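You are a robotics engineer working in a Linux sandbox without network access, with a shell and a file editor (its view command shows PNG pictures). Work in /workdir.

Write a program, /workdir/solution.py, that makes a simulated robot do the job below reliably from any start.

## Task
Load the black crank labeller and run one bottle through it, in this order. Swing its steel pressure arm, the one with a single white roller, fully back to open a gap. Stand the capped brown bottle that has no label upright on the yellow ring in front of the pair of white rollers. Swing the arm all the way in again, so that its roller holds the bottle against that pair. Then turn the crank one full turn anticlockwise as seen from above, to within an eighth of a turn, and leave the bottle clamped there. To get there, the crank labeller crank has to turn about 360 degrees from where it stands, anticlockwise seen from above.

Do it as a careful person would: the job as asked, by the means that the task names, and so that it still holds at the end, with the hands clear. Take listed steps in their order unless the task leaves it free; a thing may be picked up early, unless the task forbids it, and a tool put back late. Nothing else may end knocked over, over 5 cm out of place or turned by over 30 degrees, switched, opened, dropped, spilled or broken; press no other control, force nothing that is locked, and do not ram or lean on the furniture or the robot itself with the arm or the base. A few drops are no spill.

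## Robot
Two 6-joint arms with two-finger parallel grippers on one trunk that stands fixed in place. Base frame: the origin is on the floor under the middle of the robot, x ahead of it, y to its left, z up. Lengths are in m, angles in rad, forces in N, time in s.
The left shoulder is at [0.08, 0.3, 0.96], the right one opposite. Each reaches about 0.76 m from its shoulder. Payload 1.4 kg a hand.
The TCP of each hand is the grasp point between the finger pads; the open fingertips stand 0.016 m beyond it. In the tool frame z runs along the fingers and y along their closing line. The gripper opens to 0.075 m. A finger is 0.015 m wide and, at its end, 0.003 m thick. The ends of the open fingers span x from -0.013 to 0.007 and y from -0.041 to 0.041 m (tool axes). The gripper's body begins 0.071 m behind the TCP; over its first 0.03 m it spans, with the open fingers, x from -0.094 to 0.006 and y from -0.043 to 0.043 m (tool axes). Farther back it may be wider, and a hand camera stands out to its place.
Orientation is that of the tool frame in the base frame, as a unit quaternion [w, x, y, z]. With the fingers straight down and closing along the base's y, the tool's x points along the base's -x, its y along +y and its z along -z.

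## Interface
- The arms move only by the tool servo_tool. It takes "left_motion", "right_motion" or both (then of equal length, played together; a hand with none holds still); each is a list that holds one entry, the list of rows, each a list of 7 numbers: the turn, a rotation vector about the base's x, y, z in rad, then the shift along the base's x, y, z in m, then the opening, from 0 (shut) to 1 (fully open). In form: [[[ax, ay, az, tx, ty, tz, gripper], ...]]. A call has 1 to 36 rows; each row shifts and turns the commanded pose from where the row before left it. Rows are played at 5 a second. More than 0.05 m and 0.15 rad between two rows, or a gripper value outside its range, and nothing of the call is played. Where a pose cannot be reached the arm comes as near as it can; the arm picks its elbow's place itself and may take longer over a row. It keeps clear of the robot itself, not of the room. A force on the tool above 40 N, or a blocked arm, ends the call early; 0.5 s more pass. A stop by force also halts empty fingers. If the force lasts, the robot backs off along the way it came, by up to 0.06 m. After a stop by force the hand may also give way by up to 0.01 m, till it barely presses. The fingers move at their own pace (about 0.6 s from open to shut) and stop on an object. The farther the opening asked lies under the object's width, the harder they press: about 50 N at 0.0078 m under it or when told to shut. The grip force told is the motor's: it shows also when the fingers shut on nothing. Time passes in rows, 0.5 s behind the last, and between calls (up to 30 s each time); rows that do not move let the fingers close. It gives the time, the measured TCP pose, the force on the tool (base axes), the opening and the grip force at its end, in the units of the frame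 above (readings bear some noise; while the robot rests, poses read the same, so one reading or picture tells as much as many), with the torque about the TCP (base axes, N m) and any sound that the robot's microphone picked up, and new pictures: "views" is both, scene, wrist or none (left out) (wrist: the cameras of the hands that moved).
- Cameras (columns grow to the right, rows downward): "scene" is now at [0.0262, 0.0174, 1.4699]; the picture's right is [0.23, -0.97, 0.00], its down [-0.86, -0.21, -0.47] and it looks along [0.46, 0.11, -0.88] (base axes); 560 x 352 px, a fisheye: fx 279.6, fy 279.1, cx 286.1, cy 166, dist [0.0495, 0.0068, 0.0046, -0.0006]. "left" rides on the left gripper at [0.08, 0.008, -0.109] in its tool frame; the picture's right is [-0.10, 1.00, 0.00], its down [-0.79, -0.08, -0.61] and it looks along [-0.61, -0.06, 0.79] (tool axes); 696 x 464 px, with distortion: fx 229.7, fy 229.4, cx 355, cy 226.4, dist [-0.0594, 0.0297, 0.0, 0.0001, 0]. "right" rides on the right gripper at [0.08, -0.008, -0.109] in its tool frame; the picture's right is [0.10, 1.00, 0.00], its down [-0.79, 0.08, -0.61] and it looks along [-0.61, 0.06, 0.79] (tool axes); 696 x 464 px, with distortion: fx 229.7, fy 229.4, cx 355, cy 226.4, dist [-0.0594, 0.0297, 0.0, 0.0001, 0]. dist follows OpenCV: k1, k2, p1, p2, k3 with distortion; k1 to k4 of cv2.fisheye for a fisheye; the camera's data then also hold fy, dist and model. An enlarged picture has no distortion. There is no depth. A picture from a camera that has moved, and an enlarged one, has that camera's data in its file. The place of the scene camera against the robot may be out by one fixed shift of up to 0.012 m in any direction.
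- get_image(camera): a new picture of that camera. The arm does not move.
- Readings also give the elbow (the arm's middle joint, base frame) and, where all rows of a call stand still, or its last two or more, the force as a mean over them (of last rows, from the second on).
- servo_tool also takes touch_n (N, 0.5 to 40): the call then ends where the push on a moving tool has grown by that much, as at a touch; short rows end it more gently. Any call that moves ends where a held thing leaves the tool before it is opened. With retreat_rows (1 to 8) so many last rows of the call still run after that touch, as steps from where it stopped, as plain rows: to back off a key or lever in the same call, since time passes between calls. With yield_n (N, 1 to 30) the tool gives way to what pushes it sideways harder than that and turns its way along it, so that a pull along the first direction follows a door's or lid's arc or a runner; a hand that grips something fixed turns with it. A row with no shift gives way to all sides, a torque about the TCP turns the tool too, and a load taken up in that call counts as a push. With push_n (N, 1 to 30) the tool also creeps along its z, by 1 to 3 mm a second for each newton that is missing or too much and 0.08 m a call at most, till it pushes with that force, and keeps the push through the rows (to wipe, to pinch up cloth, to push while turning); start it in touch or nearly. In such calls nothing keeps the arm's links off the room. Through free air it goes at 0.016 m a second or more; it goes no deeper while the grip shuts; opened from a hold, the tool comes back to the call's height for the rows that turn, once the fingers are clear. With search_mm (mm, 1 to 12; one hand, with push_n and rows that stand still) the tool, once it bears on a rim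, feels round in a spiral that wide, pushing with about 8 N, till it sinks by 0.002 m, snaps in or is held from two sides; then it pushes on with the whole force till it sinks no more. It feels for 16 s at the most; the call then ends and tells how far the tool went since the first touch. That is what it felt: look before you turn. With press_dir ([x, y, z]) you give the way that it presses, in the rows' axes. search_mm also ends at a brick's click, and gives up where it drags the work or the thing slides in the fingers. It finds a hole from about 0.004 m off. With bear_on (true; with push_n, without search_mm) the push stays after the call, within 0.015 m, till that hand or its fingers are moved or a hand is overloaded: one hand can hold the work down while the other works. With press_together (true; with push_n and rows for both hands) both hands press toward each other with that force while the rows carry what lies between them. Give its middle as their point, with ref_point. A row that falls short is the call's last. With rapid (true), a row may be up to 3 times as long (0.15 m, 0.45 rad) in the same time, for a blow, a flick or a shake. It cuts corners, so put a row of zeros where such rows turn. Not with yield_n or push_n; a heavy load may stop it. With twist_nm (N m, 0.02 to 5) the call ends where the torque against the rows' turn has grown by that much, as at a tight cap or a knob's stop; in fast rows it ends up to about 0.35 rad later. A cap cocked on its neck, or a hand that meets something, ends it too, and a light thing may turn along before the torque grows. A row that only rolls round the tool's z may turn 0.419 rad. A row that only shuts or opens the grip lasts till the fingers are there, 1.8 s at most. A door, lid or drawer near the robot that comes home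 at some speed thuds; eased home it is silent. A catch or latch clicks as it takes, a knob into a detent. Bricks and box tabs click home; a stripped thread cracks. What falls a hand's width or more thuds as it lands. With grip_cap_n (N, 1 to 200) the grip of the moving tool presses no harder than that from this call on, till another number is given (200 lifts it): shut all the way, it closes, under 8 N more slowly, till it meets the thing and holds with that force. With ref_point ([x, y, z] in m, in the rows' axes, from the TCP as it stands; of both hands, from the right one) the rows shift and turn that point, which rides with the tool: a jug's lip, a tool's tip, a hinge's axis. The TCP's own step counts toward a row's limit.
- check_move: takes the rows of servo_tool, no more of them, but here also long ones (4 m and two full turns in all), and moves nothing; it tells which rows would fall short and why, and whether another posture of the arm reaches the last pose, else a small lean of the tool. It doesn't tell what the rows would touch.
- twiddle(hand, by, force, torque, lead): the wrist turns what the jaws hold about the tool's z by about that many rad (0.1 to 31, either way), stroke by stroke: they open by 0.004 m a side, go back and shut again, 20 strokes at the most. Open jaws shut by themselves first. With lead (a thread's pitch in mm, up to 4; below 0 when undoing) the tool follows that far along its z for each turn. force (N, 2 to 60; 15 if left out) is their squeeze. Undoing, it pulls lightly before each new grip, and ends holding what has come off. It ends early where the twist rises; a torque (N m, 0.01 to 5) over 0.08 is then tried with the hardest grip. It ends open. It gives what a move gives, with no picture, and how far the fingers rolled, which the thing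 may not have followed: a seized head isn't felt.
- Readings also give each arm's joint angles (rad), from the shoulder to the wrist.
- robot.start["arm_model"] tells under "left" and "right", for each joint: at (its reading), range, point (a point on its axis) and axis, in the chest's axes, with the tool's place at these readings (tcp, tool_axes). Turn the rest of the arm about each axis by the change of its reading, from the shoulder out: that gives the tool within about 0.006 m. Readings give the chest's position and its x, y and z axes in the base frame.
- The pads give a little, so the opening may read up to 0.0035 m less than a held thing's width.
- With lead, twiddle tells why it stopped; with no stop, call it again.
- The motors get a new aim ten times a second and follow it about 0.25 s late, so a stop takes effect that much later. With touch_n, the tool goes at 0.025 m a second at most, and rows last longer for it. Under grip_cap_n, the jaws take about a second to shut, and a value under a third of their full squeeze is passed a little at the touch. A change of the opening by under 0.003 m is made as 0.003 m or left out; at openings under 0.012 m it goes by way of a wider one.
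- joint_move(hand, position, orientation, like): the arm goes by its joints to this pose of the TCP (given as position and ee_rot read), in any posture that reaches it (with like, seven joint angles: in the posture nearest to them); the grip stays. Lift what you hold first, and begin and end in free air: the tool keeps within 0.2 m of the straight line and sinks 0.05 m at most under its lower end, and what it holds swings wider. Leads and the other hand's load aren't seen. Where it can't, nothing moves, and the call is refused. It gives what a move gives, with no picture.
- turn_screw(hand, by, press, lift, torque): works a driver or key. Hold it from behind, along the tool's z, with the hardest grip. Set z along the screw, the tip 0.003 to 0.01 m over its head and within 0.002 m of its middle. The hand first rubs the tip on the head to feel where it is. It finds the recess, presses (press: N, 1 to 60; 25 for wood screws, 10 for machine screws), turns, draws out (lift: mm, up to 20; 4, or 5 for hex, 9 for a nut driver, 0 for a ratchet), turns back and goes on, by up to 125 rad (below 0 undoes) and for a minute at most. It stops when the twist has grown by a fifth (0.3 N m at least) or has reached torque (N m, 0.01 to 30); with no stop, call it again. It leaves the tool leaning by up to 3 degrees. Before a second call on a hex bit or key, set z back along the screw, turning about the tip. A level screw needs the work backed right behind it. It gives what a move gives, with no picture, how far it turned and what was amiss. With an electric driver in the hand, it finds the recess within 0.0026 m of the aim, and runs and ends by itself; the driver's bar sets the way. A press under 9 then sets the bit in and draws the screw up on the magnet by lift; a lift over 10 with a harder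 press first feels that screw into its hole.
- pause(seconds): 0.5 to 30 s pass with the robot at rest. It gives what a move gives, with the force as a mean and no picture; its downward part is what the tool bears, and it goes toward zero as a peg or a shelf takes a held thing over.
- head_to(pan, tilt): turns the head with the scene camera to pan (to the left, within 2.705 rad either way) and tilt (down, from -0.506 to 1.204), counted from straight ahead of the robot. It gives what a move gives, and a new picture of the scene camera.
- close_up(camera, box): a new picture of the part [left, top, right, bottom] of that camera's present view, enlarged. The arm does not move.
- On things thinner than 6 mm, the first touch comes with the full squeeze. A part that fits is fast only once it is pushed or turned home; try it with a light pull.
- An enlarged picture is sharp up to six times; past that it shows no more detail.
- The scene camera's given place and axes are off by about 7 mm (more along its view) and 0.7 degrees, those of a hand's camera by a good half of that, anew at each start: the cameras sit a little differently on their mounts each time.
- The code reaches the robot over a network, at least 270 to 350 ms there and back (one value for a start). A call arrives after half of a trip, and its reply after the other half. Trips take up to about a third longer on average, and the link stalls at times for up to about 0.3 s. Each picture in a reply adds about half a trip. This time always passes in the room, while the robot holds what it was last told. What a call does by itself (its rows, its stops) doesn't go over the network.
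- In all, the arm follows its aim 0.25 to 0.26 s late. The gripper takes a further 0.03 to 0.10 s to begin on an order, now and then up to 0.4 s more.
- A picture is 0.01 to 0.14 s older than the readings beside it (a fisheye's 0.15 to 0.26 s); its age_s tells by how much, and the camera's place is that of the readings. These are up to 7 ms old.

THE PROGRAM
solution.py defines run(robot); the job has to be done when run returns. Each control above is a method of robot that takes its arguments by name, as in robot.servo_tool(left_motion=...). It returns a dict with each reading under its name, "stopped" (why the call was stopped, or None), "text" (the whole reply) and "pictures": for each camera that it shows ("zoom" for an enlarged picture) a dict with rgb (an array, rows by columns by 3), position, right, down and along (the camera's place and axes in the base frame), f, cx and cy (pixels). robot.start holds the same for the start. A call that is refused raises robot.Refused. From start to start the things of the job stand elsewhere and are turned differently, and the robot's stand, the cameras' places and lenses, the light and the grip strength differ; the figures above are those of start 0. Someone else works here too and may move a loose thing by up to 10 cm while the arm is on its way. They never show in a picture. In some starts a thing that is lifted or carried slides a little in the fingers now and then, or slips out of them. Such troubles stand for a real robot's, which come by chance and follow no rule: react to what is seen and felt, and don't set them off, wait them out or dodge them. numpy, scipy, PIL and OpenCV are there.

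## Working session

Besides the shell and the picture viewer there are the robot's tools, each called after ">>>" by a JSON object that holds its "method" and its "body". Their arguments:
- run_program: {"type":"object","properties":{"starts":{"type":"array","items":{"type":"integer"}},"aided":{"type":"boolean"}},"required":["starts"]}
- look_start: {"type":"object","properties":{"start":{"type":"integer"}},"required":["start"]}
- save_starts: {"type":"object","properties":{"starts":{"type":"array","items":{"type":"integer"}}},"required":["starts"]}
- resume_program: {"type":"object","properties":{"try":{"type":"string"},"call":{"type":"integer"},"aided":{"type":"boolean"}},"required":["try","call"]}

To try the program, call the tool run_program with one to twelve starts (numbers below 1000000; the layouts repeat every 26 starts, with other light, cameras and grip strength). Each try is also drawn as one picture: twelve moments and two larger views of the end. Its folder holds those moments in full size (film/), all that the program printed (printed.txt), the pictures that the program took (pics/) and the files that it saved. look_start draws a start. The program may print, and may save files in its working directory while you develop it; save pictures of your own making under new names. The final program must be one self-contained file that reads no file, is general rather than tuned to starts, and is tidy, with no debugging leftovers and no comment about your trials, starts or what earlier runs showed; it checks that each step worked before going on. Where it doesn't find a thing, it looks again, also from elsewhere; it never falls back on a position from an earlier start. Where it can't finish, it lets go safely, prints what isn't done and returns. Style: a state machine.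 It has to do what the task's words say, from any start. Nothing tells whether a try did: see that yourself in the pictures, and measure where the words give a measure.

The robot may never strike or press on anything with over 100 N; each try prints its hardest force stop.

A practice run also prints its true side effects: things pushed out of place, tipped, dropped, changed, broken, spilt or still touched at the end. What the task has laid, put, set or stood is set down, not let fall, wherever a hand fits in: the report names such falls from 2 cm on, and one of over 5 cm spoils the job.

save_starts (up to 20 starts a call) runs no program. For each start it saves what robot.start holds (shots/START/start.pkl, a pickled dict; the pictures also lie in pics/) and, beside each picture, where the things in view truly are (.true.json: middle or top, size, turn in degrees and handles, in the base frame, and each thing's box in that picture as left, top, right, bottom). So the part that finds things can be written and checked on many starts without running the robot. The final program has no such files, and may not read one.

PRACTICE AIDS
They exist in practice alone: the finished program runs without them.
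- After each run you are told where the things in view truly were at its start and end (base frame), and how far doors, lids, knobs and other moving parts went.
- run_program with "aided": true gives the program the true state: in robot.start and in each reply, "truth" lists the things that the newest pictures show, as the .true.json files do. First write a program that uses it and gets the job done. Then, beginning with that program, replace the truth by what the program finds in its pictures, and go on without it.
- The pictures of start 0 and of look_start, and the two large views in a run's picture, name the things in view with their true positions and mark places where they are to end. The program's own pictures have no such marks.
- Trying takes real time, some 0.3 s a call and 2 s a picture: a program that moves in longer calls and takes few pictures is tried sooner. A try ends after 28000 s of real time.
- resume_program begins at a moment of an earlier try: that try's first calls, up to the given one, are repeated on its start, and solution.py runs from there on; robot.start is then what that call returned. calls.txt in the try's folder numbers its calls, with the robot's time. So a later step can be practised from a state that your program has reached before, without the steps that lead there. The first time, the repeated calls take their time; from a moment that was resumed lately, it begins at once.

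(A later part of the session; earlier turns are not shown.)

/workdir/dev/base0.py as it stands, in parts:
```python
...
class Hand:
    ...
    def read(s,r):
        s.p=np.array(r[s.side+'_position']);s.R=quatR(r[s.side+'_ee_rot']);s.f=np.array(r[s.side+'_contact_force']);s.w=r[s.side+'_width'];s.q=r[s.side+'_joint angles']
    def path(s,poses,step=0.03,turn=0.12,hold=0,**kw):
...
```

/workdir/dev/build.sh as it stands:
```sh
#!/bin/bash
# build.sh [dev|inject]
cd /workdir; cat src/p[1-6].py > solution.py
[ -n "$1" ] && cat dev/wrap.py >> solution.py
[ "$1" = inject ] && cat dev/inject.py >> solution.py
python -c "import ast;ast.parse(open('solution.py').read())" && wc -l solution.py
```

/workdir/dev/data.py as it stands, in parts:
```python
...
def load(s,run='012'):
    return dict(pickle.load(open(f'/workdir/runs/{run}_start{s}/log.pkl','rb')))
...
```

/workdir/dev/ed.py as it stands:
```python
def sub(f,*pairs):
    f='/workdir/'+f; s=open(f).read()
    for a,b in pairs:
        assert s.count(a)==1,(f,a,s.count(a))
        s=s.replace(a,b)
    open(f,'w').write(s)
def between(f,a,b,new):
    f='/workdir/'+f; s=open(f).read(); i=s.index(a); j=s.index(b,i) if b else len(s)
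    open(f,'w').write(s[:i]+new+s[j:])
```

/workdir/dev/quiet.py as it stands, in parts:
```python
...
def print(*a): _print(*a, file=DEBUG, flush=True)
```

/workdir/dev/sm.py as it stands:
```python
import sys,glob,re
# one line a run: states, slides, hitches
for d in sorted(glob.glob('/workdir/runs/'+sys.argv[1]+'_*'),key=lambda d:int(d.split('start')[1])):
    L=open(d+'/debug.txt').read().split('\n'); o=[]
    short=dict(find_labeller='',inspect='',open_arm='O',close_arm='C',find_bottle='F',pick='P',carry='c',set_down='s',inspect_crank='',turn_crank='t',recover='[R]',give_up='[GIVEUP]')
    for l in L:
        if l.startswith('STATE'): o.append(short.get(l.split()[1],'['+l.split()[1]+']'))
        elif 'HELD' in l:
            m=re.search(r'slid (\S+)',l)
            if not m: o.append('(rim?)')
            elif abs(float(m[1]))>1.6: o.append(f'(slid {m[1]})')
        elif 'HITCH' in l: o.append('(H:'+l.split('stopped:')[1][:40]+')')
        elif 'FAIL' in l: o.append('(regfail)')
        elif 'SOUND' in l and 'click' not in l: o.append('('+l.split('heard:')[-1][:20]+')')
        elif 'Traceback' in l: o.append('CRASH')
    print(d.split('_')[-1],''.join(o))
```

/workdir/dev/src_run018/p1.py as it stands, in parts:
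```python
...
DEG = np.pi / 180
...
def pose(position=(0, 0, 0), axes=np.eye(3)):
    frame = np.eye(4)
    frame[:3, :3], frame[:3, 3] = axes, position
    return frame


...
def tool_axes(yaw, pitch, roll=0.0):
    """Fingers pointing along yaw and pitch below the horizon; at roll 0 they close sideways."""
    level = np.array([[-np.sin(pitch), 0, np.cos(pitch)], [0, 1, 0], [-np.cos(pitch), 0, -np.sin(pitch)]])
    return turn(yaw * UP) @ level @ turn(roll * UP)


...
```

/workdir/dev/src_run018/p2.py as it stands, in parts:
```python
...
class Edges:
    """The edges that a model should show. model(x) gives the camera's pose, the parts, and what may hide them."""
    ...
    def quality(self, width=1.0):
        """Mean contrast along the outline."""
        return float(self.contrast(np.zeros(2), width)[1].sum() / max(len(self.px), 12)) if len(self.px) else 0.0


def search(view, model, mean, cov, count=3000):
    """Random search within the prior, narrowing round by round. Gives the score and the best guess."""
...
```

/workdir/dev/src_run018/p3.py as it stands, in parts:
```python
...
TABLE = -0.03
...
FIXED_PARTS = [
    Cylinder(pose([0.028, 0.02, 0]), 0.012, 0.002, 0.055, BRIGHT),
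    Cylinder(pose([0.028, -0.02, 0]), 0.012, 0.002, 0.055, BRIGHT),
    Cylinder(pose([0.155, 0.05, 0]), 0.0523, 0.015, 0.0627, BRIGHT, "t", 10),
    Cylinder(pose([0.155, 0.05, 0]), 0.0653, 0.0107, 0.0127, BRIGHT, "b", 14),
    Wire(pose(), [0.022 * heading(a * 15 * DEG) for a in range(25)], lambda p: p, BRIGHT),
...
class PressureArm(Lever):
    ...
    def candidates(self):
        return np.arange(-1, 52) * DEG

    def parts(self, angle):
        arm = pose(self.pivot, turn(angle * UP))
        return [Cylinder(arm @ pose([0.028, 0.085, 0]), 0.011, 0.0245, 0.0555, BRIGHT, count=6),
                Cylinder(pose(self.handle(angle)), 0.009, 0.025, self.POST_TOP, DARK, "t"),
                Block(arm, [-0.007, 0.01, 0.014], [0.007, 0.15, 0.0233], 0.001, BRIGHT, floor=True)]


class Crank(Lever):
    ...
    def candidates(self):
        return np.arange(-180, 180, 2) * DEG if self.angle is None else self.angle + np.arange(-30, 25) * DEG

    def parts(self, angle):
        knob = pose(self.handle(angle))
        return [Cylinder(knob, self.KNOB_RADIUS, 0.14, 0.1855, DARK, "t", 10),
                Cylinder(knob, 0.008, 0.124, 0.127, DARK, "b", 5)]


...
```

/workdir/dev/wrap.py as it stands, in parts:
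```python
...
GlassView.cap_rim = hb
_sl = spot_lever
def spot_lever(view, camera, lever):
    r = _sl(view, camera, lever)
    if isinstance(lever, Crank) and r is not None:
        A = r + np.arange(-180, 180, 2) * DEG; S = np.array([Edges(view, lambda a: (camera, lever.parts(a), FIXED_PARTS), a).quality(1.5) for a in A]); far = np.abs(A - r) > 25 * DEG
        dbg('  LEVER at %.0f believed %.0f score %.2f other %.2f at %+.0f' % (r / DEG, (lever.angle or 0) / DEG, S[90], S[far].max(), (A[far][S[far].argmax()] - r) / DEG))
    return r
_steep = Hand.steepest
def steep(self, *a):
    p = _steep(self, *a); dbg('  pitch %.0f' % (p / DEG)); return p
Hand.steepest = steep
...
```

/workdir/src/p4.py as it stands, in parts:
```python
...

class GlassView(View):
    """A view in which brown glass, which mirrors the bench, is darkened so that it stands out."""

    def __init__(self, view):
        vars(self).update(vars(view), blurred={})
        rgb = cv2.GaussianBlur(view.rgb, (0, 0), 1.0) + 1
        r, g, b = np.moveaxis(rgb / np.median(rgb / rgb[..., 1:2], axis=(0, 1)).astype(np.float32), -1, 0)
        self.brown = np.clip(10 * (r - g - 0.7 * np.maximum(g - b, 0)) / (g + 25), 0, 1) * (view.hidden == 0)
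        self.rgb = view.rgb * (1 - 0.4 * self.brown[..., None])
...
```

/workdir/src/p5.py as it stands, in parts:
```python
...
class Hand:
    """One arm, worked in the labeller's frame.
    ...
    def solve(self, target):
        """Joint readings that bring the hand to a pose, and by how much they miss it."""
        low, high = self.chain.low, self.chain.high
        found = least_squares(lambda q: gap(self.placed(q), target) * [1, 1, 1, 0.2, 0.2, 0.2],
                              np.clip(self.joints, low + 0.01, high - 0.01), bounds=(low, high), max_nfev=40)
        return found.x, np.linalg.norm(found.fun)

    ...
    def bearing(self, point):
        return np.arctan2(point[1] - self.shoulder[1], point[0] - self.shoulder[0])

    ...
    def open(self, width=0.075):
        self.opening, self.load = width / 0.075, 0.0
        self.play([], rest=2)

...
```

```bash
cd /workdir; python dev/sm.py 020; grep -A26 'STATE carry' runs/020_start25/debug.txt | head -30 | cut -c1-330; cat runs/020_*/debug.txt | grep LEVER | awk '{d=$3-$5; print $7, $9, d}' | python -c "
import sys,numpy as np; a=np.loadtxt(sys.stdin); print('score min',a[:,0].min(),'other max',a[:,1].max(),'margin min',(a[:,0]-a[:,1]).min(), 'dev',np.sort(a[:,2]))"; for s in 13 25; do grep -A9 'drive .*50' runs/020_start$s/debug.txt | grep -o 'lag.*w' | python -c "
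import sys,re,numpy as np; print([int(np.linalg.norm(np.array(re.search(r'\[(.*?)\]',l)[1].split(),float))) for l in sys.stdin])"; done; python dev/margins.py 020 | grep 'arm\|ring'
```

```text
start13 OFPcsCtttttt
start25 OFPc(H: stopped in row 5 (left hand): the held )[R][R]FPcsCtttttt
start7001 OFPcsCttttt
start54321 OFPcsCtttttt
start98765 OFPcsCttttt
start456789 OFPcsCttttt
STATE carry t 70
    l t 72 at [-224.6 -294.7   76.9] lag [ -2.9   4.4 -15.8] 2.5deg F [ 1.3 -1.4 -1.7] w 27.2 elb 1.20
  f11 HELD slid -1.0 w 27.2 tcp [-0.2  0.1 81.9] foot [-225.  -294.5   -5. ] tilt [ 0.1 -0.3] 
    l t 76 at [-117.  -110.4   65. ] lag [ -6.1   2.2 -20.5] 3.2deg F [ 0.7 -0.7 -1.6] w 27.2 elb 1.54
  f12 HELD slid -0.5 w 27.2 tcp [-0.2  0.1 81.4] foot [-118.2 -109.9  -16.1] tilt [ 0.7 -0.7] 
   HITCH the left hand stopped: stopped in row 5 (left hand): the held thing left the tool; the commanded pose is now the measured one at [-111.6 -112.4  137. ] w 0.0 time_s: 80.0|left_width: 0.0|left_finger_force: 14.4|right_width: 0.075|right_finger_force: 0.1|stopped in row 5 (left hand): the held thing left the tool; the com
STATE recover t 80
STATE recover t 81
    l t 83 at [-111.6 -112.3  137.1] lag [0.  0.1 0.1] 0.0deg F [-0.2 -0.1  0.1] w 75.0 elb 1.29
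    l t 85 at [-157.2  -85.8  211.8] lag [-1.4  2.6  1.9] 0.6deg F [-3.5  4.4 -3.9] w 75.0 elb 1.20
STATE inspect t 85
    l t 87 at [-197.4   28.4  190.6] lag [ 2.6 -1.6  0.5] 0.6deg F [ 3.3 -2.2  3.6] w 75.0 elb 1.37
  f13 REG l OK q 0.61 n 282 step [-0.1 -0.1  0.6] [-0.  -0.1 -0.1  0. ]  
  f14 REG l OK q 0.61 n 334 step [0.  0.  0.2] [ 0.   0.  -0.  -0.1] angle 49.9 
  f0 STANDING None no spot 
STATE find_bottle t 88
  f15 STANDING [-117.9 -108.9  -30.4] q 0.42 brown 0.66 slim 0.2 
STATE pick t 90
  pitch 34
    l t 93 at [-180.7  -65.8  164. ] lag [-0.7  1.7  5.6] 0.5deg F [-2.4  1.2  0. ] w 75.0 elb 1.58
  f16 STANDING [-115.3 -112.3  -30.1] q 0.33 brown 0.68 slim -0.7 
    l t 97 at [-141.7  -93.    87.2] lag [1.2 0.9 6.4] 0.6deg F [ 0.2 -0.6  2.1] w 75.0 elb 1.68
    l t 98 at [-142.1  -92.5   82. ] lag [1.4 2.  5. ] 0.4deg F [1.4 0.2 2.2] w 75.0 elb 1.70
  f17 STANDING [-116.7 -111.8  -28.3] q 0.58 brown 0.80 slim -0.5 
    l t 101 at [-118.7 -109.    59.7] lag [-2.   2.8 -0.4] 0.5deg F [-3.9  3.4 -2. ] w 75.0 elb 1.60
    l t 102 at [-118.  -110.8   60.2] lag [-2.4  2.7 -0.2] 0.4deg F [-4.3  2.9 -0.3] w 75.0 elb 1.59
  f18 STANDING [-118.3 -111.7  -26.9] q 0.60 brown 0.89 slim -0.6 
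--
STATE carry t 108
    l t 110 at [-118.3 -111.8   77.9] lag [ -4.9   3.6 -19.2] 3.2deg F [-1.3  0.6 -4. ] w 27.0 elb 1.51
score min 0.63 other max 0.64 margin min 0.14 dev [-92. -90. -90. -90. -90. -90. -10. -10. -10.  -9.  -8.  -8.  -7.  -7.
  -7.  -7.  -6.  -6.  -6.  -6.  -6.  -5.  -5.  -5.  -5.  -4.  -4.  -3.
  -3.  -3.  -3.  -2.  -2.   0.   1.   1.   2.   5.   7.]
[24, 42, 57, 66, 55, 38, 15, 2, 20, 36, 47, 55, 47, 44, 32, 1]
[26, 44, 60, 69, 55, 38, 18, 2, 23, 37, 52, 60, 47, 45, 33, 1]
reg open_arm           n   6 min [0.5 0.  0. ] med [0.52 0.   0.  ] max [0.53 0.   0.  ]
reg close_arm          n   6 min [0.44 0.   0.  ] med [0.48 0.   0.  ] max [0.52 0.   0.  ]
```

```bash
cd /workdir && cat runs/020_*/debug.txt | grep LEVER | awk '{printf "%.2f at%s off%s\n", $7-$9, $3, $11}' | sort -n | head -14 | tr '\n' ';'; echo; export OMP_NUM_THREADS=1 OPENBLAS_NUM_THREADS=1 && python - <<'E'
import pickle,glob,types,numpy as np
exec(''.join(open(f).read() for f in sorted(glob.glob('src/p[1-6].py'))))
st=pickle.load(open('shots/1/start.pkl','rb'))
for side in ('left','right'):
  h=Hand(types.SimpleNamespace(start=st),side,pose([.62,.16,.93]))
  print(side,'steepest pitch for TCP 22mm above the support; cols x=-.27..-.03')
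  for y in (.05,-.03,-.11,-.19,-.27):
    row=[]
    for x in (-.27,-.21,-.15,-.1,-.04):
        p=np.array([x,y,(TABLE if x<-.08 else 0)+.022])
        row.append(next((a for a in range(120,0,-5) if (lambda r:r[1]<.002 and r[0][2]>.45)(h.solve(pose(p,tool_axes(h.bearing(p),a*DEG))))),0))
    print(y,row)
E
```

```text
0.14 at-90 off+50;0.15 at268 off+52;0.16 at-90 off+42;0.18 at264 off+58;0.20 at-38 off-54;0.20 at-90 off+46;0.20 at139 off-26;0.20 at268 off+50;0.21 at-38 off-54;0.21 at-92 off+48;0.21 at266 off+54;0.21 at266 off+56;0.21 at267 off+52;0.24 at-33 off-64;
left steepest pitch for TCP 22mm above the support; cols x=-.27..-.03
0.05 [110, 100, 90, 85, 65]
-0.03 [105, 95, 90, 75, 60]
-0.11 [95, 90, 80, 70, 55]
-0.19 [90, 80, 70, 60, 45]
-0.27 [75, 65, 55, 50, 35]
right steepest pitch for TCP 22mm above the support; cols x=-.27..-.03
0.05 [55, 50, 40, 30, 20]
-0.03 [70, 65, 55, 45, 35]
-0.11 [85, 75, 65, 60, 45]
-0.19 [95, 90, 75, 65, 55]
-0.27 [105, 95, 85, 75, 60]
```

```bash
cd /workdir && python - <<'E'
import sys; sys.path.insert(0,'dev')
from ed import *
between('src/p4.py','def spot_lever','class GlassView','''def spot_lever(view, camera, lever):
    """The angle at which a lever fits the view best, the expected one favoured; None if it does not show."""
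    angles = lever.candidates()
    scores = [Edges(view, lambda a: (camera, lever.parts(a), FIXED_PARTS), angle).quality(1.5) for angle in angles]
    favour = 0.0 if lever.angle is None else 0.07 * (np.abs(angles - lever.angle) < 20 * DEG)
    return angles[np.argmax(np.add(scores, favour))] if max(scores) > 0.2 else None


''')
sub('src/p3.py',('''        return np.arange(-180, 180, 2) * DEG if self.angle is None else self.angle + np.arange(-30, 25) * DEG
''','''        return (self.angle or 0.0) + np.arange(-200, 160, 2) * DEG
'''))
between('dev/wrap.py','_sl = spot_lever','_steep = Hand.steepest','')
E
dev/build.sh dev
```

```text
1137 solution.py
```

>>> {"method": "run_program", "body": {"starts": [200,201,202,203,204,205,206,207,208,209,210,211]}}

```text
start 200: the program ran to its end; ended at 358 s after 170 calls; force stops 0; side effects: none; picture: runs/021_start200/film.png
truly, at the start (base frame, m): crank labeller pressure arm middle [0.571, 0.133, 0.965], turned to 50.0 degrees (shut 0.0, open 50.0); unlabelled full bottle middle [0.416, -0.186, 0.945], turned -91.0 degrees; labeller cradle top [0.62, 0.11, 0.93], turned -90.0 degrees; crank labeller crank middle [0.66, -0.093, 1.067], turned to 0.0 degrees (shut 0.0, open 360.0); open amber bottle middle [0.42, 0.38, 0.945], turned 0.0 degrees; bottle cap middle [0.416, -0.186, 0.986], turned -91.0 degrees; bottle cap middle [0.4, -0.75, 0.986], turned 0.0 degrees; ginger syrup bottle middle [0.4, -0.75, 0.945], turned 0.0 degrees; crank labeller pressure roller middle [0.598, 0.11, 0.97], turned to -0.0 degrees (shut 0.0, open 360.0); unshrunk neck band middle [0.49, -0.69, 0.912], turned 0.0 degrees; open amber bottle middle [0.42, 0.65, 0.945], turned 0.0 degrees; crank labeller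 left drive roller middle [0.648, 0.13, 0.958], turned to 0.0 degrees (shut 0.0, open 360.0); unshrunk neck band middle [0.539, -0.697, 0.912], turned 0.0 degrees; crank labeller right drive roller middle [0.648, 0.09, 0.958], turned to 0.0 degrees (shut 0.0, open 360.0); bottle cap middle [0.4, -0.83, 0.986], turned 0.0 degrees; unshrunk neck band middle [0.498, -0.754, 0.912], turned 0.0 degrees
truly, at the end (base frame, m): crank labeller pressure arm middle [0.566, 0.133, 0.965], turned to 47.4 degrees (shut 0.0, open 50.0); unlabelled full bottle middle [0.624, 0.11, 0.975], turned 1.0 degrees; labeller cradle top [0.62, 0.11, 0.93], turned -90.0 degrees; crank labeller crank middle [0.658, -0.093, 1.067], turned to 356.8 degrees (shut 0.0, open 360.0); open amber bottle middle [0.42, 0.38, 0.945], turned 0.0 degrees; shrink oven door middle [0.658, -0.405, 1.039], turned to 0.0 degrees (shut 0.0, open 120.0); crank labeller pressure roller middle [0.594, 0.111, 0.97], turned to 531.7 degrees (shut 0.0, open 360.0); bottle cap middle [0.624, 0.11, 1.016], turned 1.0 degrees; crank labeller left drive roller middle [0.648, 0.13, 0.958], turned to 479.3 degrees (shut 0.0, open 360.0); shrink oven heat dial middle [0.658, -0.575, 1.078], turned to -0.0 degrees (shut 0.0, open 120.0); open amber bottle middle [0.42, 0.65, 0.945], turned 0.0 degrees; crank labeller right drive roller middle [0.648, 0.09, 0.958], turned to 478.3 degrees (shut 0.0, open 360.0); shrink oven run button middle [0.667, -0.555, 1.0], slid to -0.0 (shut 0.0, open 0.004); air rinser power switch middle [0.717, 0.465, 1.03], turned to 0.0 degrees (shut 0.0, open 90.0); bottle cap middle [0.4, -0.75, 0.986], turned 0.0 degrees; unshrunk neck band middle [0.49, -0.69, 0.912], turned 0.0 degrees
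truly, parts that move: crank labeller pressure arm turns from 0 (shut) to 50 (open) degrees: 50 at the start, -0 to 50 on the way, 47.4 at the end; crank labeller crank turns from 0 (shut) to 360 (open) degrees: 0 at the start, 0 to 356.8 on the way, 356.8 at the end; crank labeller pressure roller turns from 0 (shut) to 360 (open) degrees: -0 at the start, -0 to 534.7 on the way, 531.7 at the end; crank labeller left drive roller turns from 0 (shut) to 360 (open) degrees: 0 at the start, -2.9 to 479.3 on the way, 479.3 at the end; crank labeller right drive roller turns from 0 (shut) to 360 (open) degrees: 0 at the start, -5.2 to 478.8 on the way, 478.3 at the end; crank labeller label reel turns from 0 (shut) to 360 (open) degrees: 0 at the start, 0 to 104.3 on the way, 104.3 at the end; air rinser power switch turns from 0 (shut) to 90 (open) degrees: 0 at the start, 0 to 0 on the way, 0 at the end; air rinser rinse button slides from 0 (shut) to 4 (open) mm: -0 at the start, -0 to -0 on the way, -0 at the end
Done: the bottle is clamped and the crank turned.

start 201: the program ran to its end; ended at 354 s after 168 calls; force stops 0; side effects: none; picture: runs/021_start201/film.png
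truly, at the start (base frame, m): crank labeller pressure arm middle [0.571, 0.183, 0.965], turned to 50.0 degrees (shut 0.0, open 50.0); unlabelled full bottle middle [0.413, -0.139, 0.945], turned -25.0 degrees; labeller cradle top [0.62, 0.16, 0.93], turned -90.0 degrees; crank labeller crank middle [0.66, -0.043, 1.067], turned to 0.0 degrees (shut 0.0, open 360.0); open amber bottle middle [0.4, 0.412, 0.945], turned 0.0 degrees; bottle cap middle [0.4, -0.7, 0.986], turned 0.0 degrees; ginger syrup bottle middle [0.4, -0.7, 0.945], turned 0.0 degrees; crank labeller pressure roller middle [0.598, 0.16, 0.97], turned to -0.0 degrees (shut 0.0, open 360.0); unshrunk neck band middle [0.49, -0.64, 0.912], turned 0.0 degrees; bottle cap middle [0.413, -0.139, 0.986], turned -25.0 degrees; bottle cap middle [0.4, -0.78, 0.986], turned 0.0 degrees; crank labeller left drive roller middle [0.648, 0.18, 0.958], turned to 0.0 degrees (shut 0.0, open 360.0); mint syrup bottle middle [0.4, -0.78, 0.945], turned 0.0 degrees; unshrunk neck band middle [0.539, -0.647, 0.912], turned 0.0 degrees; crank labeller right drive roller middle [0.648, 0.14, 0.958], turned to 0.0 degrees (shut 0.0, open 360.0); open amber bottle middle [0.4, 0.682, 0.945], turned 0.0 degrees
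truly, at the end (base frame, m): crank labeller pressure arm middle [0.566, 0.183, 0.965], turned to 47.5 degrees (shut 0.0, open 50.0); unlabelled full bottle middle [0.624, 0.16, 0.976], turned 57.0 degrees; labeller cradle top [0.62, 0.16, 0.93], turned -90.0 degrees; crank labeller crank middle [0.657, -0.042, 1.067], turned to 355.0 degrees (shut 0.0, open 360.0); open amber bottle middle [0.4, 0.412, 0.945], turned 0.0 degrees; shrink oven door middle [0.658, -0.355, 1.039], turned to 0.0 degrees (shut 0.0, open 120.0); crank labeller pressure roller middle [0.594, 0.161, 0.97], turned to 549.5 degrees (shut 0.0, open 360.0); bottle cap middle [0.624, 0.16, 1.016], turned 57.0 degrees; open amber bottle middle [0.4, 0.682, 0.945], turned 0.0 degrees; crank labeller left drive roller middle [0.648, 0.18, 0.958], turned to 480.7 degrees (shut 0.0, open 360.0); shrink oven heat dial middle [0.658, -0.525, 1.078], turned to 0.0 degrees (shut 0.0, open 120.0); crank labeller right drive roller middle [0.648, 0.14, 0.958], turned to 480.4 degrees (shut 0.0, open 360.0); shrink oven run button middle [0.667, -0.505, 1.0], slid to -0.0 (shut 0.0, open 0.004); air rinser power switch middle [0.717, 0.515, 1.03], turned to 0.0 degrees (shut 0.0, open 90.0); bottle cap middle [0.4, -0.7, 0.986], turned 0.0 degrees; unshrunk neck band middle [0.49, -0.64, 0.912], turned 0.0 degrees
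truly, parts that move: crank labeller pressure arm turns from 0 (shut) to 50 (open) degrees: 50 at the start, -0 to 50 on the way, 47.5 at the end; crank labeller crank turns from 0 (shut) to 360 (open) degrees: 0 at the start, 0 to 355 on the way, 355 at the end; crank labeller pressure roller turns from 0 (shut) to 360 (open) degrees: -0 at the start, -0 to 549.5 on the way, 549.5 at the end; crank labeller left drive roller turns from 0 (shut) to 360 (open) degrees: 0 at the start, 0 to 482.3 on the way, 480.7 at the end; crank labeller right drive roller turns from 0 (shut) to 360 (open) degrees: 0 at the start, 0 to 481.4 on the way, 480.4 at the end; crank labeller label reel turns from 0 (shut) to 360 (open) degrees: 0 at the start, 0 to 104.3 on the way, 104.3 at the end; air rinser power switch turns from 0 (shut) to 90 (open) degrees: 0 at the start, 0 to 0 on the way, 0 at the end; air rinser rinse button slides from 0 (shut) to 4 (open) mm: -0 at the start, -0 to -0 on the way, -0 at the end
Done: the bottle is clamped and the crank turned.

start 202: the program ran to its end; ended at 340 s after 162 calls; force stops 0; side effects: none; picture: runs/021_start202/film.png
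truly, at the start (base frame, m): crank labeller pressure arm middle [0.571, 0.133, 0.965], turned to 50.0 degrees (shut 0.0, open 50.0); unlabelled full bottle middle [0.391, -0.157, 0.945], turned 118.0 degrees; labeller cradle top [0.62, 0.11, 0.93], turned -90.0 degrees; crank labeller crank middle [0.66, -0.093, 1.067], turned to 0.0 degrees (shut 0.0, open 360.0); open amber bottle middle [0.387, 0.38, 0.945], turned 0.0 degrees; bottle cap middle [0.391, -0.157, 0.986], turned 118.0 degrees; bottle cap middle [0.4, -0.75, 0.986], turned 0.0 degrees; ginger syrup bottle middle [0.4, -0.75, 0.945], turned 0.0 degrees; crank labeller pressure roller middle [0.598, 0.11, 0.97], turned to -0.0 degrees (shut 0.0, open 360.0); unshrunk neck band middle [0.49, -0.69, 0.912], turned 0.0 degrees; open amber bottle middle [0.387, 0.65, 0.945], turned 0.0 degrees; crank labeller left drive roller middle [0.648, 0.13, 0.958], turned to 0.0 degrees (shut 0.0, open 360.0); unshrunk neck band middle [0.539, -0.697, 0.912], turned 0.0 degrees; bottle cap middle [0.4, -0.83, 0.986], turned 0.0 degrees; unshrunk neck band middle [0.498, -0.754, 0.912], turned 0.0 degrees; crank labeller right drive roller middle [0.648, 0.09, 0.958], turned to 0.0 degrees (shut 0.0, open 360.0)
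truly, at the end (base frame, m): crank labeller pressure arm middle [0.566, 0.133, 0.965], turned to 47.6 degrees (shut 0.0, open 50.0); unlabelled full bottle middle [0.624, 0.11, 0.976], turned -148.0 degrees; labeller cradle top [0.62, 0.11, 0.93], turned -90.0 degrees; crank labeller crank middle [0.657, -0.092, 1.067], turned to 356.0 degrees (shut 0.0, open 360.0); open amber bottle middle [0.387, 0.38, 0.945], turned 0.0 degrees; shrink oven door middle [0.658, -0.405, 1.039], turned to 0.0 degrees (shut 0.0, open 120.0); crank labeller pressure roller middle [0.594, 0.111, 0.97], turned to 525.0 degrees (shut 0.0, open 360.0); bottle cap middle [0.624, 0.11, 1.016], turned -148.0 degrees; shrink oven heat dial middle [0.658, -0.575, 1.078], turned to 0.0 degrees (shut 0.0, open 120.0); crank labeller left drive roller middle [0.648, 0.13, 0.958], turned to 477.7 degrees (shut 0.0, open 360.0); open amber bottle middle [0.387, 0.65, 0.945], turned 0.0 degrees; shrink oven run button middle [0.667, -0.555, 1.0], slid to -0.0 (shut 0.0, open 0.004); crank labeller right drive roller middle [0.648, 0.09, 0.958], turned to 477.5 degrees (shut 0.0, open 360.0); air rinser power switch middle [0.717, 0.465, 1.03], turned to 0.0 degrees (shut 0.0, open 90.0); bottle cap middle [0.4, -0.75, 0.986], turned 0.0 degrees; unshrunk neck band middle [0.49, -0.69, 0.912], turned 0.0 degrees
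truly, parts that move: crank labeller pressure arm turns from 0 (shut) to 50 (open) degrees: 50 at the start, -0 to 50 on the way, 47.6 at the end; crank labeller crank turns from 0 (shut) to 360 (open) degrees: 0 at the start, 0 to 356 on the way, 356 at the end; crank labeller pressure roller turns from 0 (shut) to 360 (open) degrees: -0 at the start, -0 to 527.9 on the way, 525 at the end; crank labeller left drive roller turns from 0 (shut) to 360 (open) degrees: 0 at the start, -0.1 to 477.7 on the way, 477.7 at the end; crank labeller right drive roller turns from 0 (shut) to 360 (open) degrees: 0 at the start, -1.8 to 477.5 on the way, 477.5 at the end; crank labeller label reel turns from 0 (shut) to 360 (open) degrees: 0 at the start, 0 to 104.9 on the way, 104.9 at the end; air rinser power switch turns from 0 (shut) to 90 (open) degrees: 0 at the start, 0 to 0 on the way, 0 at the end; air rinser rinse button slides from 0 (shut) to 4 (open) mm: -0 at the start, -0 to -0 on the way, -0 at the end
Done: the bottle is clamped and the crank turned.

start 203: the program ran to its end; ended at 376 s after 185 calls; force stops 0; side effects: none; picture: runs/021_start203/film.png
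truly, at the start (base frame, m): crank labeller pressure arm middle [0.571, 0.183, 0.965], turned to 50.0 degrees (shut 0.0, open 50.0); unlabelled full bottle middle [0.401, -0.124, 0.945], turned 105.0 degrees; labeller cradle top [0.62, 0.16, 0.93], turned -90.0 degrees; crank labeller crank middle [0.66, -0.043, 1.067], turned to 0.0 degrees (shut 0.0, open 360.0); open amber bottle middle [0.382, 0.43, 0.945], turned 0.0 degrees; bottle cap middle [0.4, -0.7, 0.986], turned 0.0 degrees; ginger syrup bottle middle [0.4, -0.7, 0.945], turned 0.0 degrees; crank labeller pressure roller middle [0.598, 0.16, 0.97], turned to -0.0 degrees (shut 0.0, open 360.0); unshrunk neck band middle [0.49, -0.64, 0.912], turned 0.0 degrees; bottle cap middle [0.4, -0.78, 0.986], turned 0.0 degrees; crank labeller left drive roller middle [0.648, 0.18, 0.958], turned to 0.0 degrees (shut 0.0, open 360.0); mint syrup bottle middle [0.4, -0.78, 0.945], turned 0.0 degrees; bottle cap middle [0.401, -0.124, 0.986], turned 105.0 degrees; unshrunk neck band middle [0.539, -0.647, 0.912], turned 0.0 degrees; unshrunk neck band middle [0.498, -0.704, 0.912], turned 0.0 degrees; crank labeller right drive roller middle [0.648, 0.14, 0.958], turned to 0.0 degrees (shut 0.0, open 360.0)
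truly, at the end (base frame, m): crank labeller pressure arm middle [0.566, 0.183, 0.965], turned to 47.3 degrees (shut 0.0, open 50.0); unlabelled full bottle middle [0.624, 0.16, 0.975], turned 180.0 degrees; labeller cradle top [0.62, 0.16, 0.93], turned -90.0 degrees; crank labeller crank middle [0.657, -0.042, 1.067], turned to 355.0 degrees (shut 0.0, open 360.0); open amber bottle middle [0.382, 0.43, 0.945], turned 0.0 degrees; shrink oven door middle [0.658, -0.355, 1.039], turned to 0.0 degrees (shut 0.0, open 120.0); crank labeller pressure roller middle [0.594, 0.161, 0.97], turned to 530.4 degrees (shut 0.0, open 360.0); bottle cap middle [0.624, 0.16, 1.016], turned 180.0 degrees; crank labeller left drive roller middle [0.648, 0.18, 0.958], turned to 477.9 degrees (shut 0.0, open 360.0); shrink oven heat dial middle [0.658, -0.525, 1.078], turned to -0.0 degrees (shut 0.0, open 120.0); open amber bottle middle [0.382, 0.7, 0.945], turned 0.0 degrees; crank labeller right drive roller middle [0.648, 0.14, 0.958], turned to 477.7 degrees (shut 0.0, open 360.0); shrink oven run button middle [0.667, -0.505, 1.0], slid to -0.0 (shut 0.0, open 0.004); air rinser power switch middle [0.717, 0.515, 1.03], turned to 0.0 degrees (shut 0.0, open 90.0); bottle cap middle [0.4, -0.7, 0.986], turned 0.0 degrees; unshrunk neck band middle [0.49, -0.64, 0.912], turned 0.0 degrees
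truly, parts that move: crank labeller pressure arm turns from 0 (shut) to 50 (open) degrees: 50 at the start, -0 to 50 on the way, 47.3 at the end; crank labeller crank turns from 0 (shut) to 360 (open) degrees: 0 at the start, 0 to 355 on the way, 355 at the end; crank labeller pressure roller turns from 0 (shut) to 360 (open) degrees: -0 at the start, -0 to 530.4 on the way, 530.4 at the end; crank labeller left drive roller turns from 0 (shut) to 360 (open) degrees: 0 at the start, -2.8 to 477.9 on the way, 477.9 at the end; crank labeller right drive roller turns from 0 (shut) to 360 (open) degrees: 0 at the start, -4.6 to 477.7 on the way, 477.7 at the end; crank labeller label reel turns from 0 (shut) to 360 (open) degrees: 0 at the start, 0 to 105 on the way, 105 at the end; air rinser power switch turns from 0 (shut) to 90 (open) degrees: 0 at the start, 0 to 0 on the way, 0 at the end; air rinser rinse button slides from 0 (shut) to 4 (open) mm: -0 at the start, -0 to -0 on the way, -0 at the end
Hitch: the left hand stopped: stopped in row 5 (left hand): the held thing left the tool; the commanded pose is now the measured one
Hitch: the bottle has slipped from the fingers
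Done: the bottle is clamped and the crank turned.

start 204: the program ran to its end; ended at 330 s after 159 calls; force stops 0; side effects: none; picture: runs/021_start204/film.png
truly, at the start (base frame, m): crank labeller pressure arm middle [0.571, 0.183, 0.965], turned to 50.0 degrees (shut 0.0, open 50.0); unlabelled full bottle middle [0.388, -0.12, 0.945], turned 0.0 degrees; labeller cradle top [0.62, 0.16, 0.93], turned -90.0 degrees; crank labeller crank middle [0.66, -0.043, 1.067], turned to 0.0 degrees (shut 0.0, open 360.0); open amber bottle middle [0.388, 0.43, 0.945], turned 0.0 degrees; bottle cap middle [0.4, -0.7, 0.986], turned 0.0 degrees; ginger syrup bottle middle [0.4, -0.7, 0.945], turned 0.0 degrees; crank labeller pressure roller middle [0.598, 0.16, 0.97], turned to -0.0 degrees (shut 0.0, open 360.0); unshrunk neck band middle [0.49, -0.64, 0.912], turned 0.0 degrees; bottle cap middle [0.4, -0.78, 0.986], turned 0.0 degrees; mint syrup bottle middle [0.4, -0.78, 0.945], turned 0.0 degrees; crank labeller left drive roller middle [0.648, 0.18, 0.958], turned to 0.0 degrees (shut 0.0, open 360.0); unshrunk neck band middle [0.539, -0.647, 0.912], turned 0.0 degrees; unshrunk neck band middle [0.498, -0.704, 0.912], turned 0.0 degrees; bottle cap middle [0.388, -0.12, 0.986], turned 0.0 degrees; crank labeller right drive roller middle [0.648, 0.14, 0.958], turned to 0.0 degrees (shut 0.0, open 360.0)
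truly, at the end (base frame, m): crank labeller pressure arm middle [0.566, 0.183, 0.965], turned to 47.3 degrees (shut 0.0, open 50.0); unlabelled full bottle middle [0.624, 0.16, 0.975], turned 87.0 degrees; labeller cradle top [0.62, 0.16, 0.93], turned -90.0 degrees; crank labeller crank middle [0.656, -0.042, 1.067], turned to 353.4 degrees (shut 0.0, open 360.0); open amber bottle middle [0.388, 0.43, 0.945], turned 0.0 degrees; shrink oven door middle [0.658, -0.355, 1.039], turned to 0.0 degrees (shut 0.0, open 120.0); crank labeller pressure roller middle [0.594, 0.161, 0.97], turned to 534.5 degrees (shut 0.0, open 360.0); bottle cap middle [0.624, 0.16, 1.016], turned 87.0 degrees; crank labeller left drive roller middle [0.648, 0.18, 0.958], turned to 477.6 degrees (shut 0.0, open 360.0); shrink oven heat dial middle [0.658, -0.525, 1.078], turned to 0.0 degrees (shut 0.0, open 120.0); open amber bottle middle [0.388, 0.7, 0.945], turned 0.0 degrees; shrink oven run button middle [0.667, -0.505, 1.0], slid to -0.0 (shut 0.0, open 0.004); crank labeller right drive roller middle [0.648, 0.14, 0.958], turned to 475.6 degrees (shut 0.0, open 360.0); air rinser power switch middle [0.717, 0.515, 1.03], turned to 0.0 degrees (shut 0.0, open 90.0); bottle cap middle [0.4, -0.7, 0.986], turned 0.0 degrees; unshrunk neck band middle [0.49, -0.64, 0.912], turned 0.0 degrees
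truly, parts that move: crank labeller pressure arm turns from 0 (shut) to 50 (open) degrees: 50 at the start, -0 to 50 on the way, 47.3 at the end; crank labeller crank turns from 0 (shut) to 360 (open) degrees: 0 at the start, 0 to 353.4 on the way, 353.4 at the end; crank labeller pressure roller turns from 0 (shut) to 360 (open) degrees: -0 at the start, -0 to 536.2 on the way, 534.5 at the end; crank labeller left drive roller turns from 0 (shut) to 360 (open) degrees: 0 at the start, -1.5 to 477.6 on the way, 477.6 at the end; crank labeller right drive roller turns from 0 (shut) to 360 (open) degrees: 0 at the start, -6.2 to 475.6 on the way, 475.6 at the end; crank labeller label reel turns from 0 (shut) to 360 (open) degrees: 0 at the start, 0 to 103.6 on the way, 103.6 at the end; air rinser power switch turns from 0 (shut) to 90 (open) degrees: 0 at the start, 0 to 0 on the way, 0 at the end; air rinser rinse button slides from 0 (shut) to 4 (open) mm: -0 at the start, -0 to -0 on the way, -0 at the end
Done: the bottle is clamped and the crank turned.

start 205: the program ran to its end; ended at 332 s after 157 calls; force stops 0; side effects: none; picture: runs/021_start205/film.png
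truly, at the start (base frame, m): crank labeller pressure arm middle [0.571, 0.183, 0.965], turned to 50.0 degrees (shut 0.0, open 50.0); unlabelled full bottle middle [0.399, -0.11, 0.945], turned -168.0 degrees; labeller cradle top [0.62, 0.16, 0.93], turned -90.0 degrees; crank labeller crank middle [0.66, -0.043, 1.067], turned to 0.0 degrees (shut 0.0, open 360.0); open amber bottle middle [0.4, 0.449, 0.945], turned 0.0 degrees; bottle cap middle [0.4, -0.7, 0.986], turned 0.0 degrees; ginger syrup bottle middle [0.4, -0.7, 0.945], turned 0.0 degrees; crank labeller pressure roller middle [0.598, 0.16, 0.97], turned to -0.0 degrees (shut 0.0, open 360.0); unshrunk neck band middle [0.49, -0.64, 0.912], turned 0.0 degrees; bottle cap middle [0.4, -0.78, 0.986], turned 0.0 degrees; mint syrup bottle middle [0.4, -0.78, 0.945], turned 0.0 degrees; crank labeller left drive roller middle [0.648, 0.18, 0.958], turned to 0.0 degrees (shut 0.0, open 360.0); unshrunk neck band middle [0.539, -0.647, 0.912], turned 0.0 degrees; unshrunk neck band middle [0.498, -0.704, 0.912], turned 0.0 degrees; crank labeller right drive roller middle [0.648, 0.14, 0.958], turned to 0.0 degrees (shut 0.0, open 360.0); bottle cap middle [0.399, -0.11, 0.986], turned -168.0 degrees
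truly, at the end (base frame, m): crank labeller pressure arm middle [0.566, 0.183, 0.965], turned to 47.6 degrees (shut 0.0, open 50.0); unlabelled full bottle middle [0.624, 0.16, 0.976], turned -79.0 degrees; labeller cradle top [0.62, 0.16, 0.93], turned -90.0 degrees; crank labeller crank middle [0.659, -0.043, 1.067], turned to 358.8 degrees (shut 0.0, open 360.0); open amber bottle middle [0.4, 0.449, 0.945], turned 0.0 degrees; shrink oven door middle [0.658, -0.355, 1.039], turned to 0.0 degrees (shut 0.0, open 120.0); crank labeller pressure roller middle [0.594, 0.161, 0.97], turned to 525.8 degrees (shut 0.0, open 360.0); bottle cap middle [0.624, 0.16, 1.016], turned -79.0 degrees; shrink oven heat dial middle [0.658, -0.525, 1.078], turned to -0.0 degrees (shut 0.0, open 120.0); crank labeller left drive roller middle [0.648, 0.18, 0.958], turned to 483.8 degrees (shut 0.0, open 360.0); shrink oven run button middle [0.667, -0.505, 1.0], slid to -0.0 (shut 0.0, open 0.004); crank labeller right drive roller middle [0.648, 0.14, 0.958], turned to 483.0 degrees (shut 0.0, open 360.0); air rinser power switch middle [0.717, 0.515, 1.03], turned to 0.0 degrees (shut 0.0, open 90.0); open amber bottle middle [0.4, 0.719, 0.945], turned 0.0 degrees; bottle cap middle [0.4, -0.7, 0.986], turned 0.0 degrees; unshrunk neck band middle [0.49, -0.64, 0.912], turned 0.0 degrees
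truly, parts that move: crank labeller pressure arm turns from 0 (shut) to 50 (open) degrees: 50 at the start, -0 to 50 on the way, 47.6 at the end; crank labeller crank turns from 0 (shut) to 360 (open) degrees: 0 at the start, -0.1 to 358.8 on the way, 358.8 at the end; crank labeller pressure roller turns from 0 (shut) to 360 (open) degrees: -0 at the start, -0 to 525.8 on the way, 525.8 at the end; crank labeller left drive roller turns from 0 (shut) to 360 (open) degrees: 0 at the start, -0.4 to 483.8 on the way, 483.8 at the end; crank labeller right drive roller turns from 0 (shut) to 360 (open) degrees: 0 at the start, -2 to 483 on the way, 483 at the end; crank labeller label reel turns from 0 (shut) to 360 (open) degrees: 0 at the start, 0 to 105.5 on the way, 105.5 at the end; air rinser power switch turns from 0 (shut) to 90 (open) degrees: 0 at the start, 0 to 0 on the way, 0 at the end; air rinser rinse button slides from 0 (shut) to 4 (open) mm: -0 at the start, -0 to -0 on the way, -0 at the end
Done: the bottle is clamped and the crank turned.

start 206: the program ran to its end; ended at 327 s after 154 calls; force stops 0; side effects: none; picture: runs/021_start206/film.png
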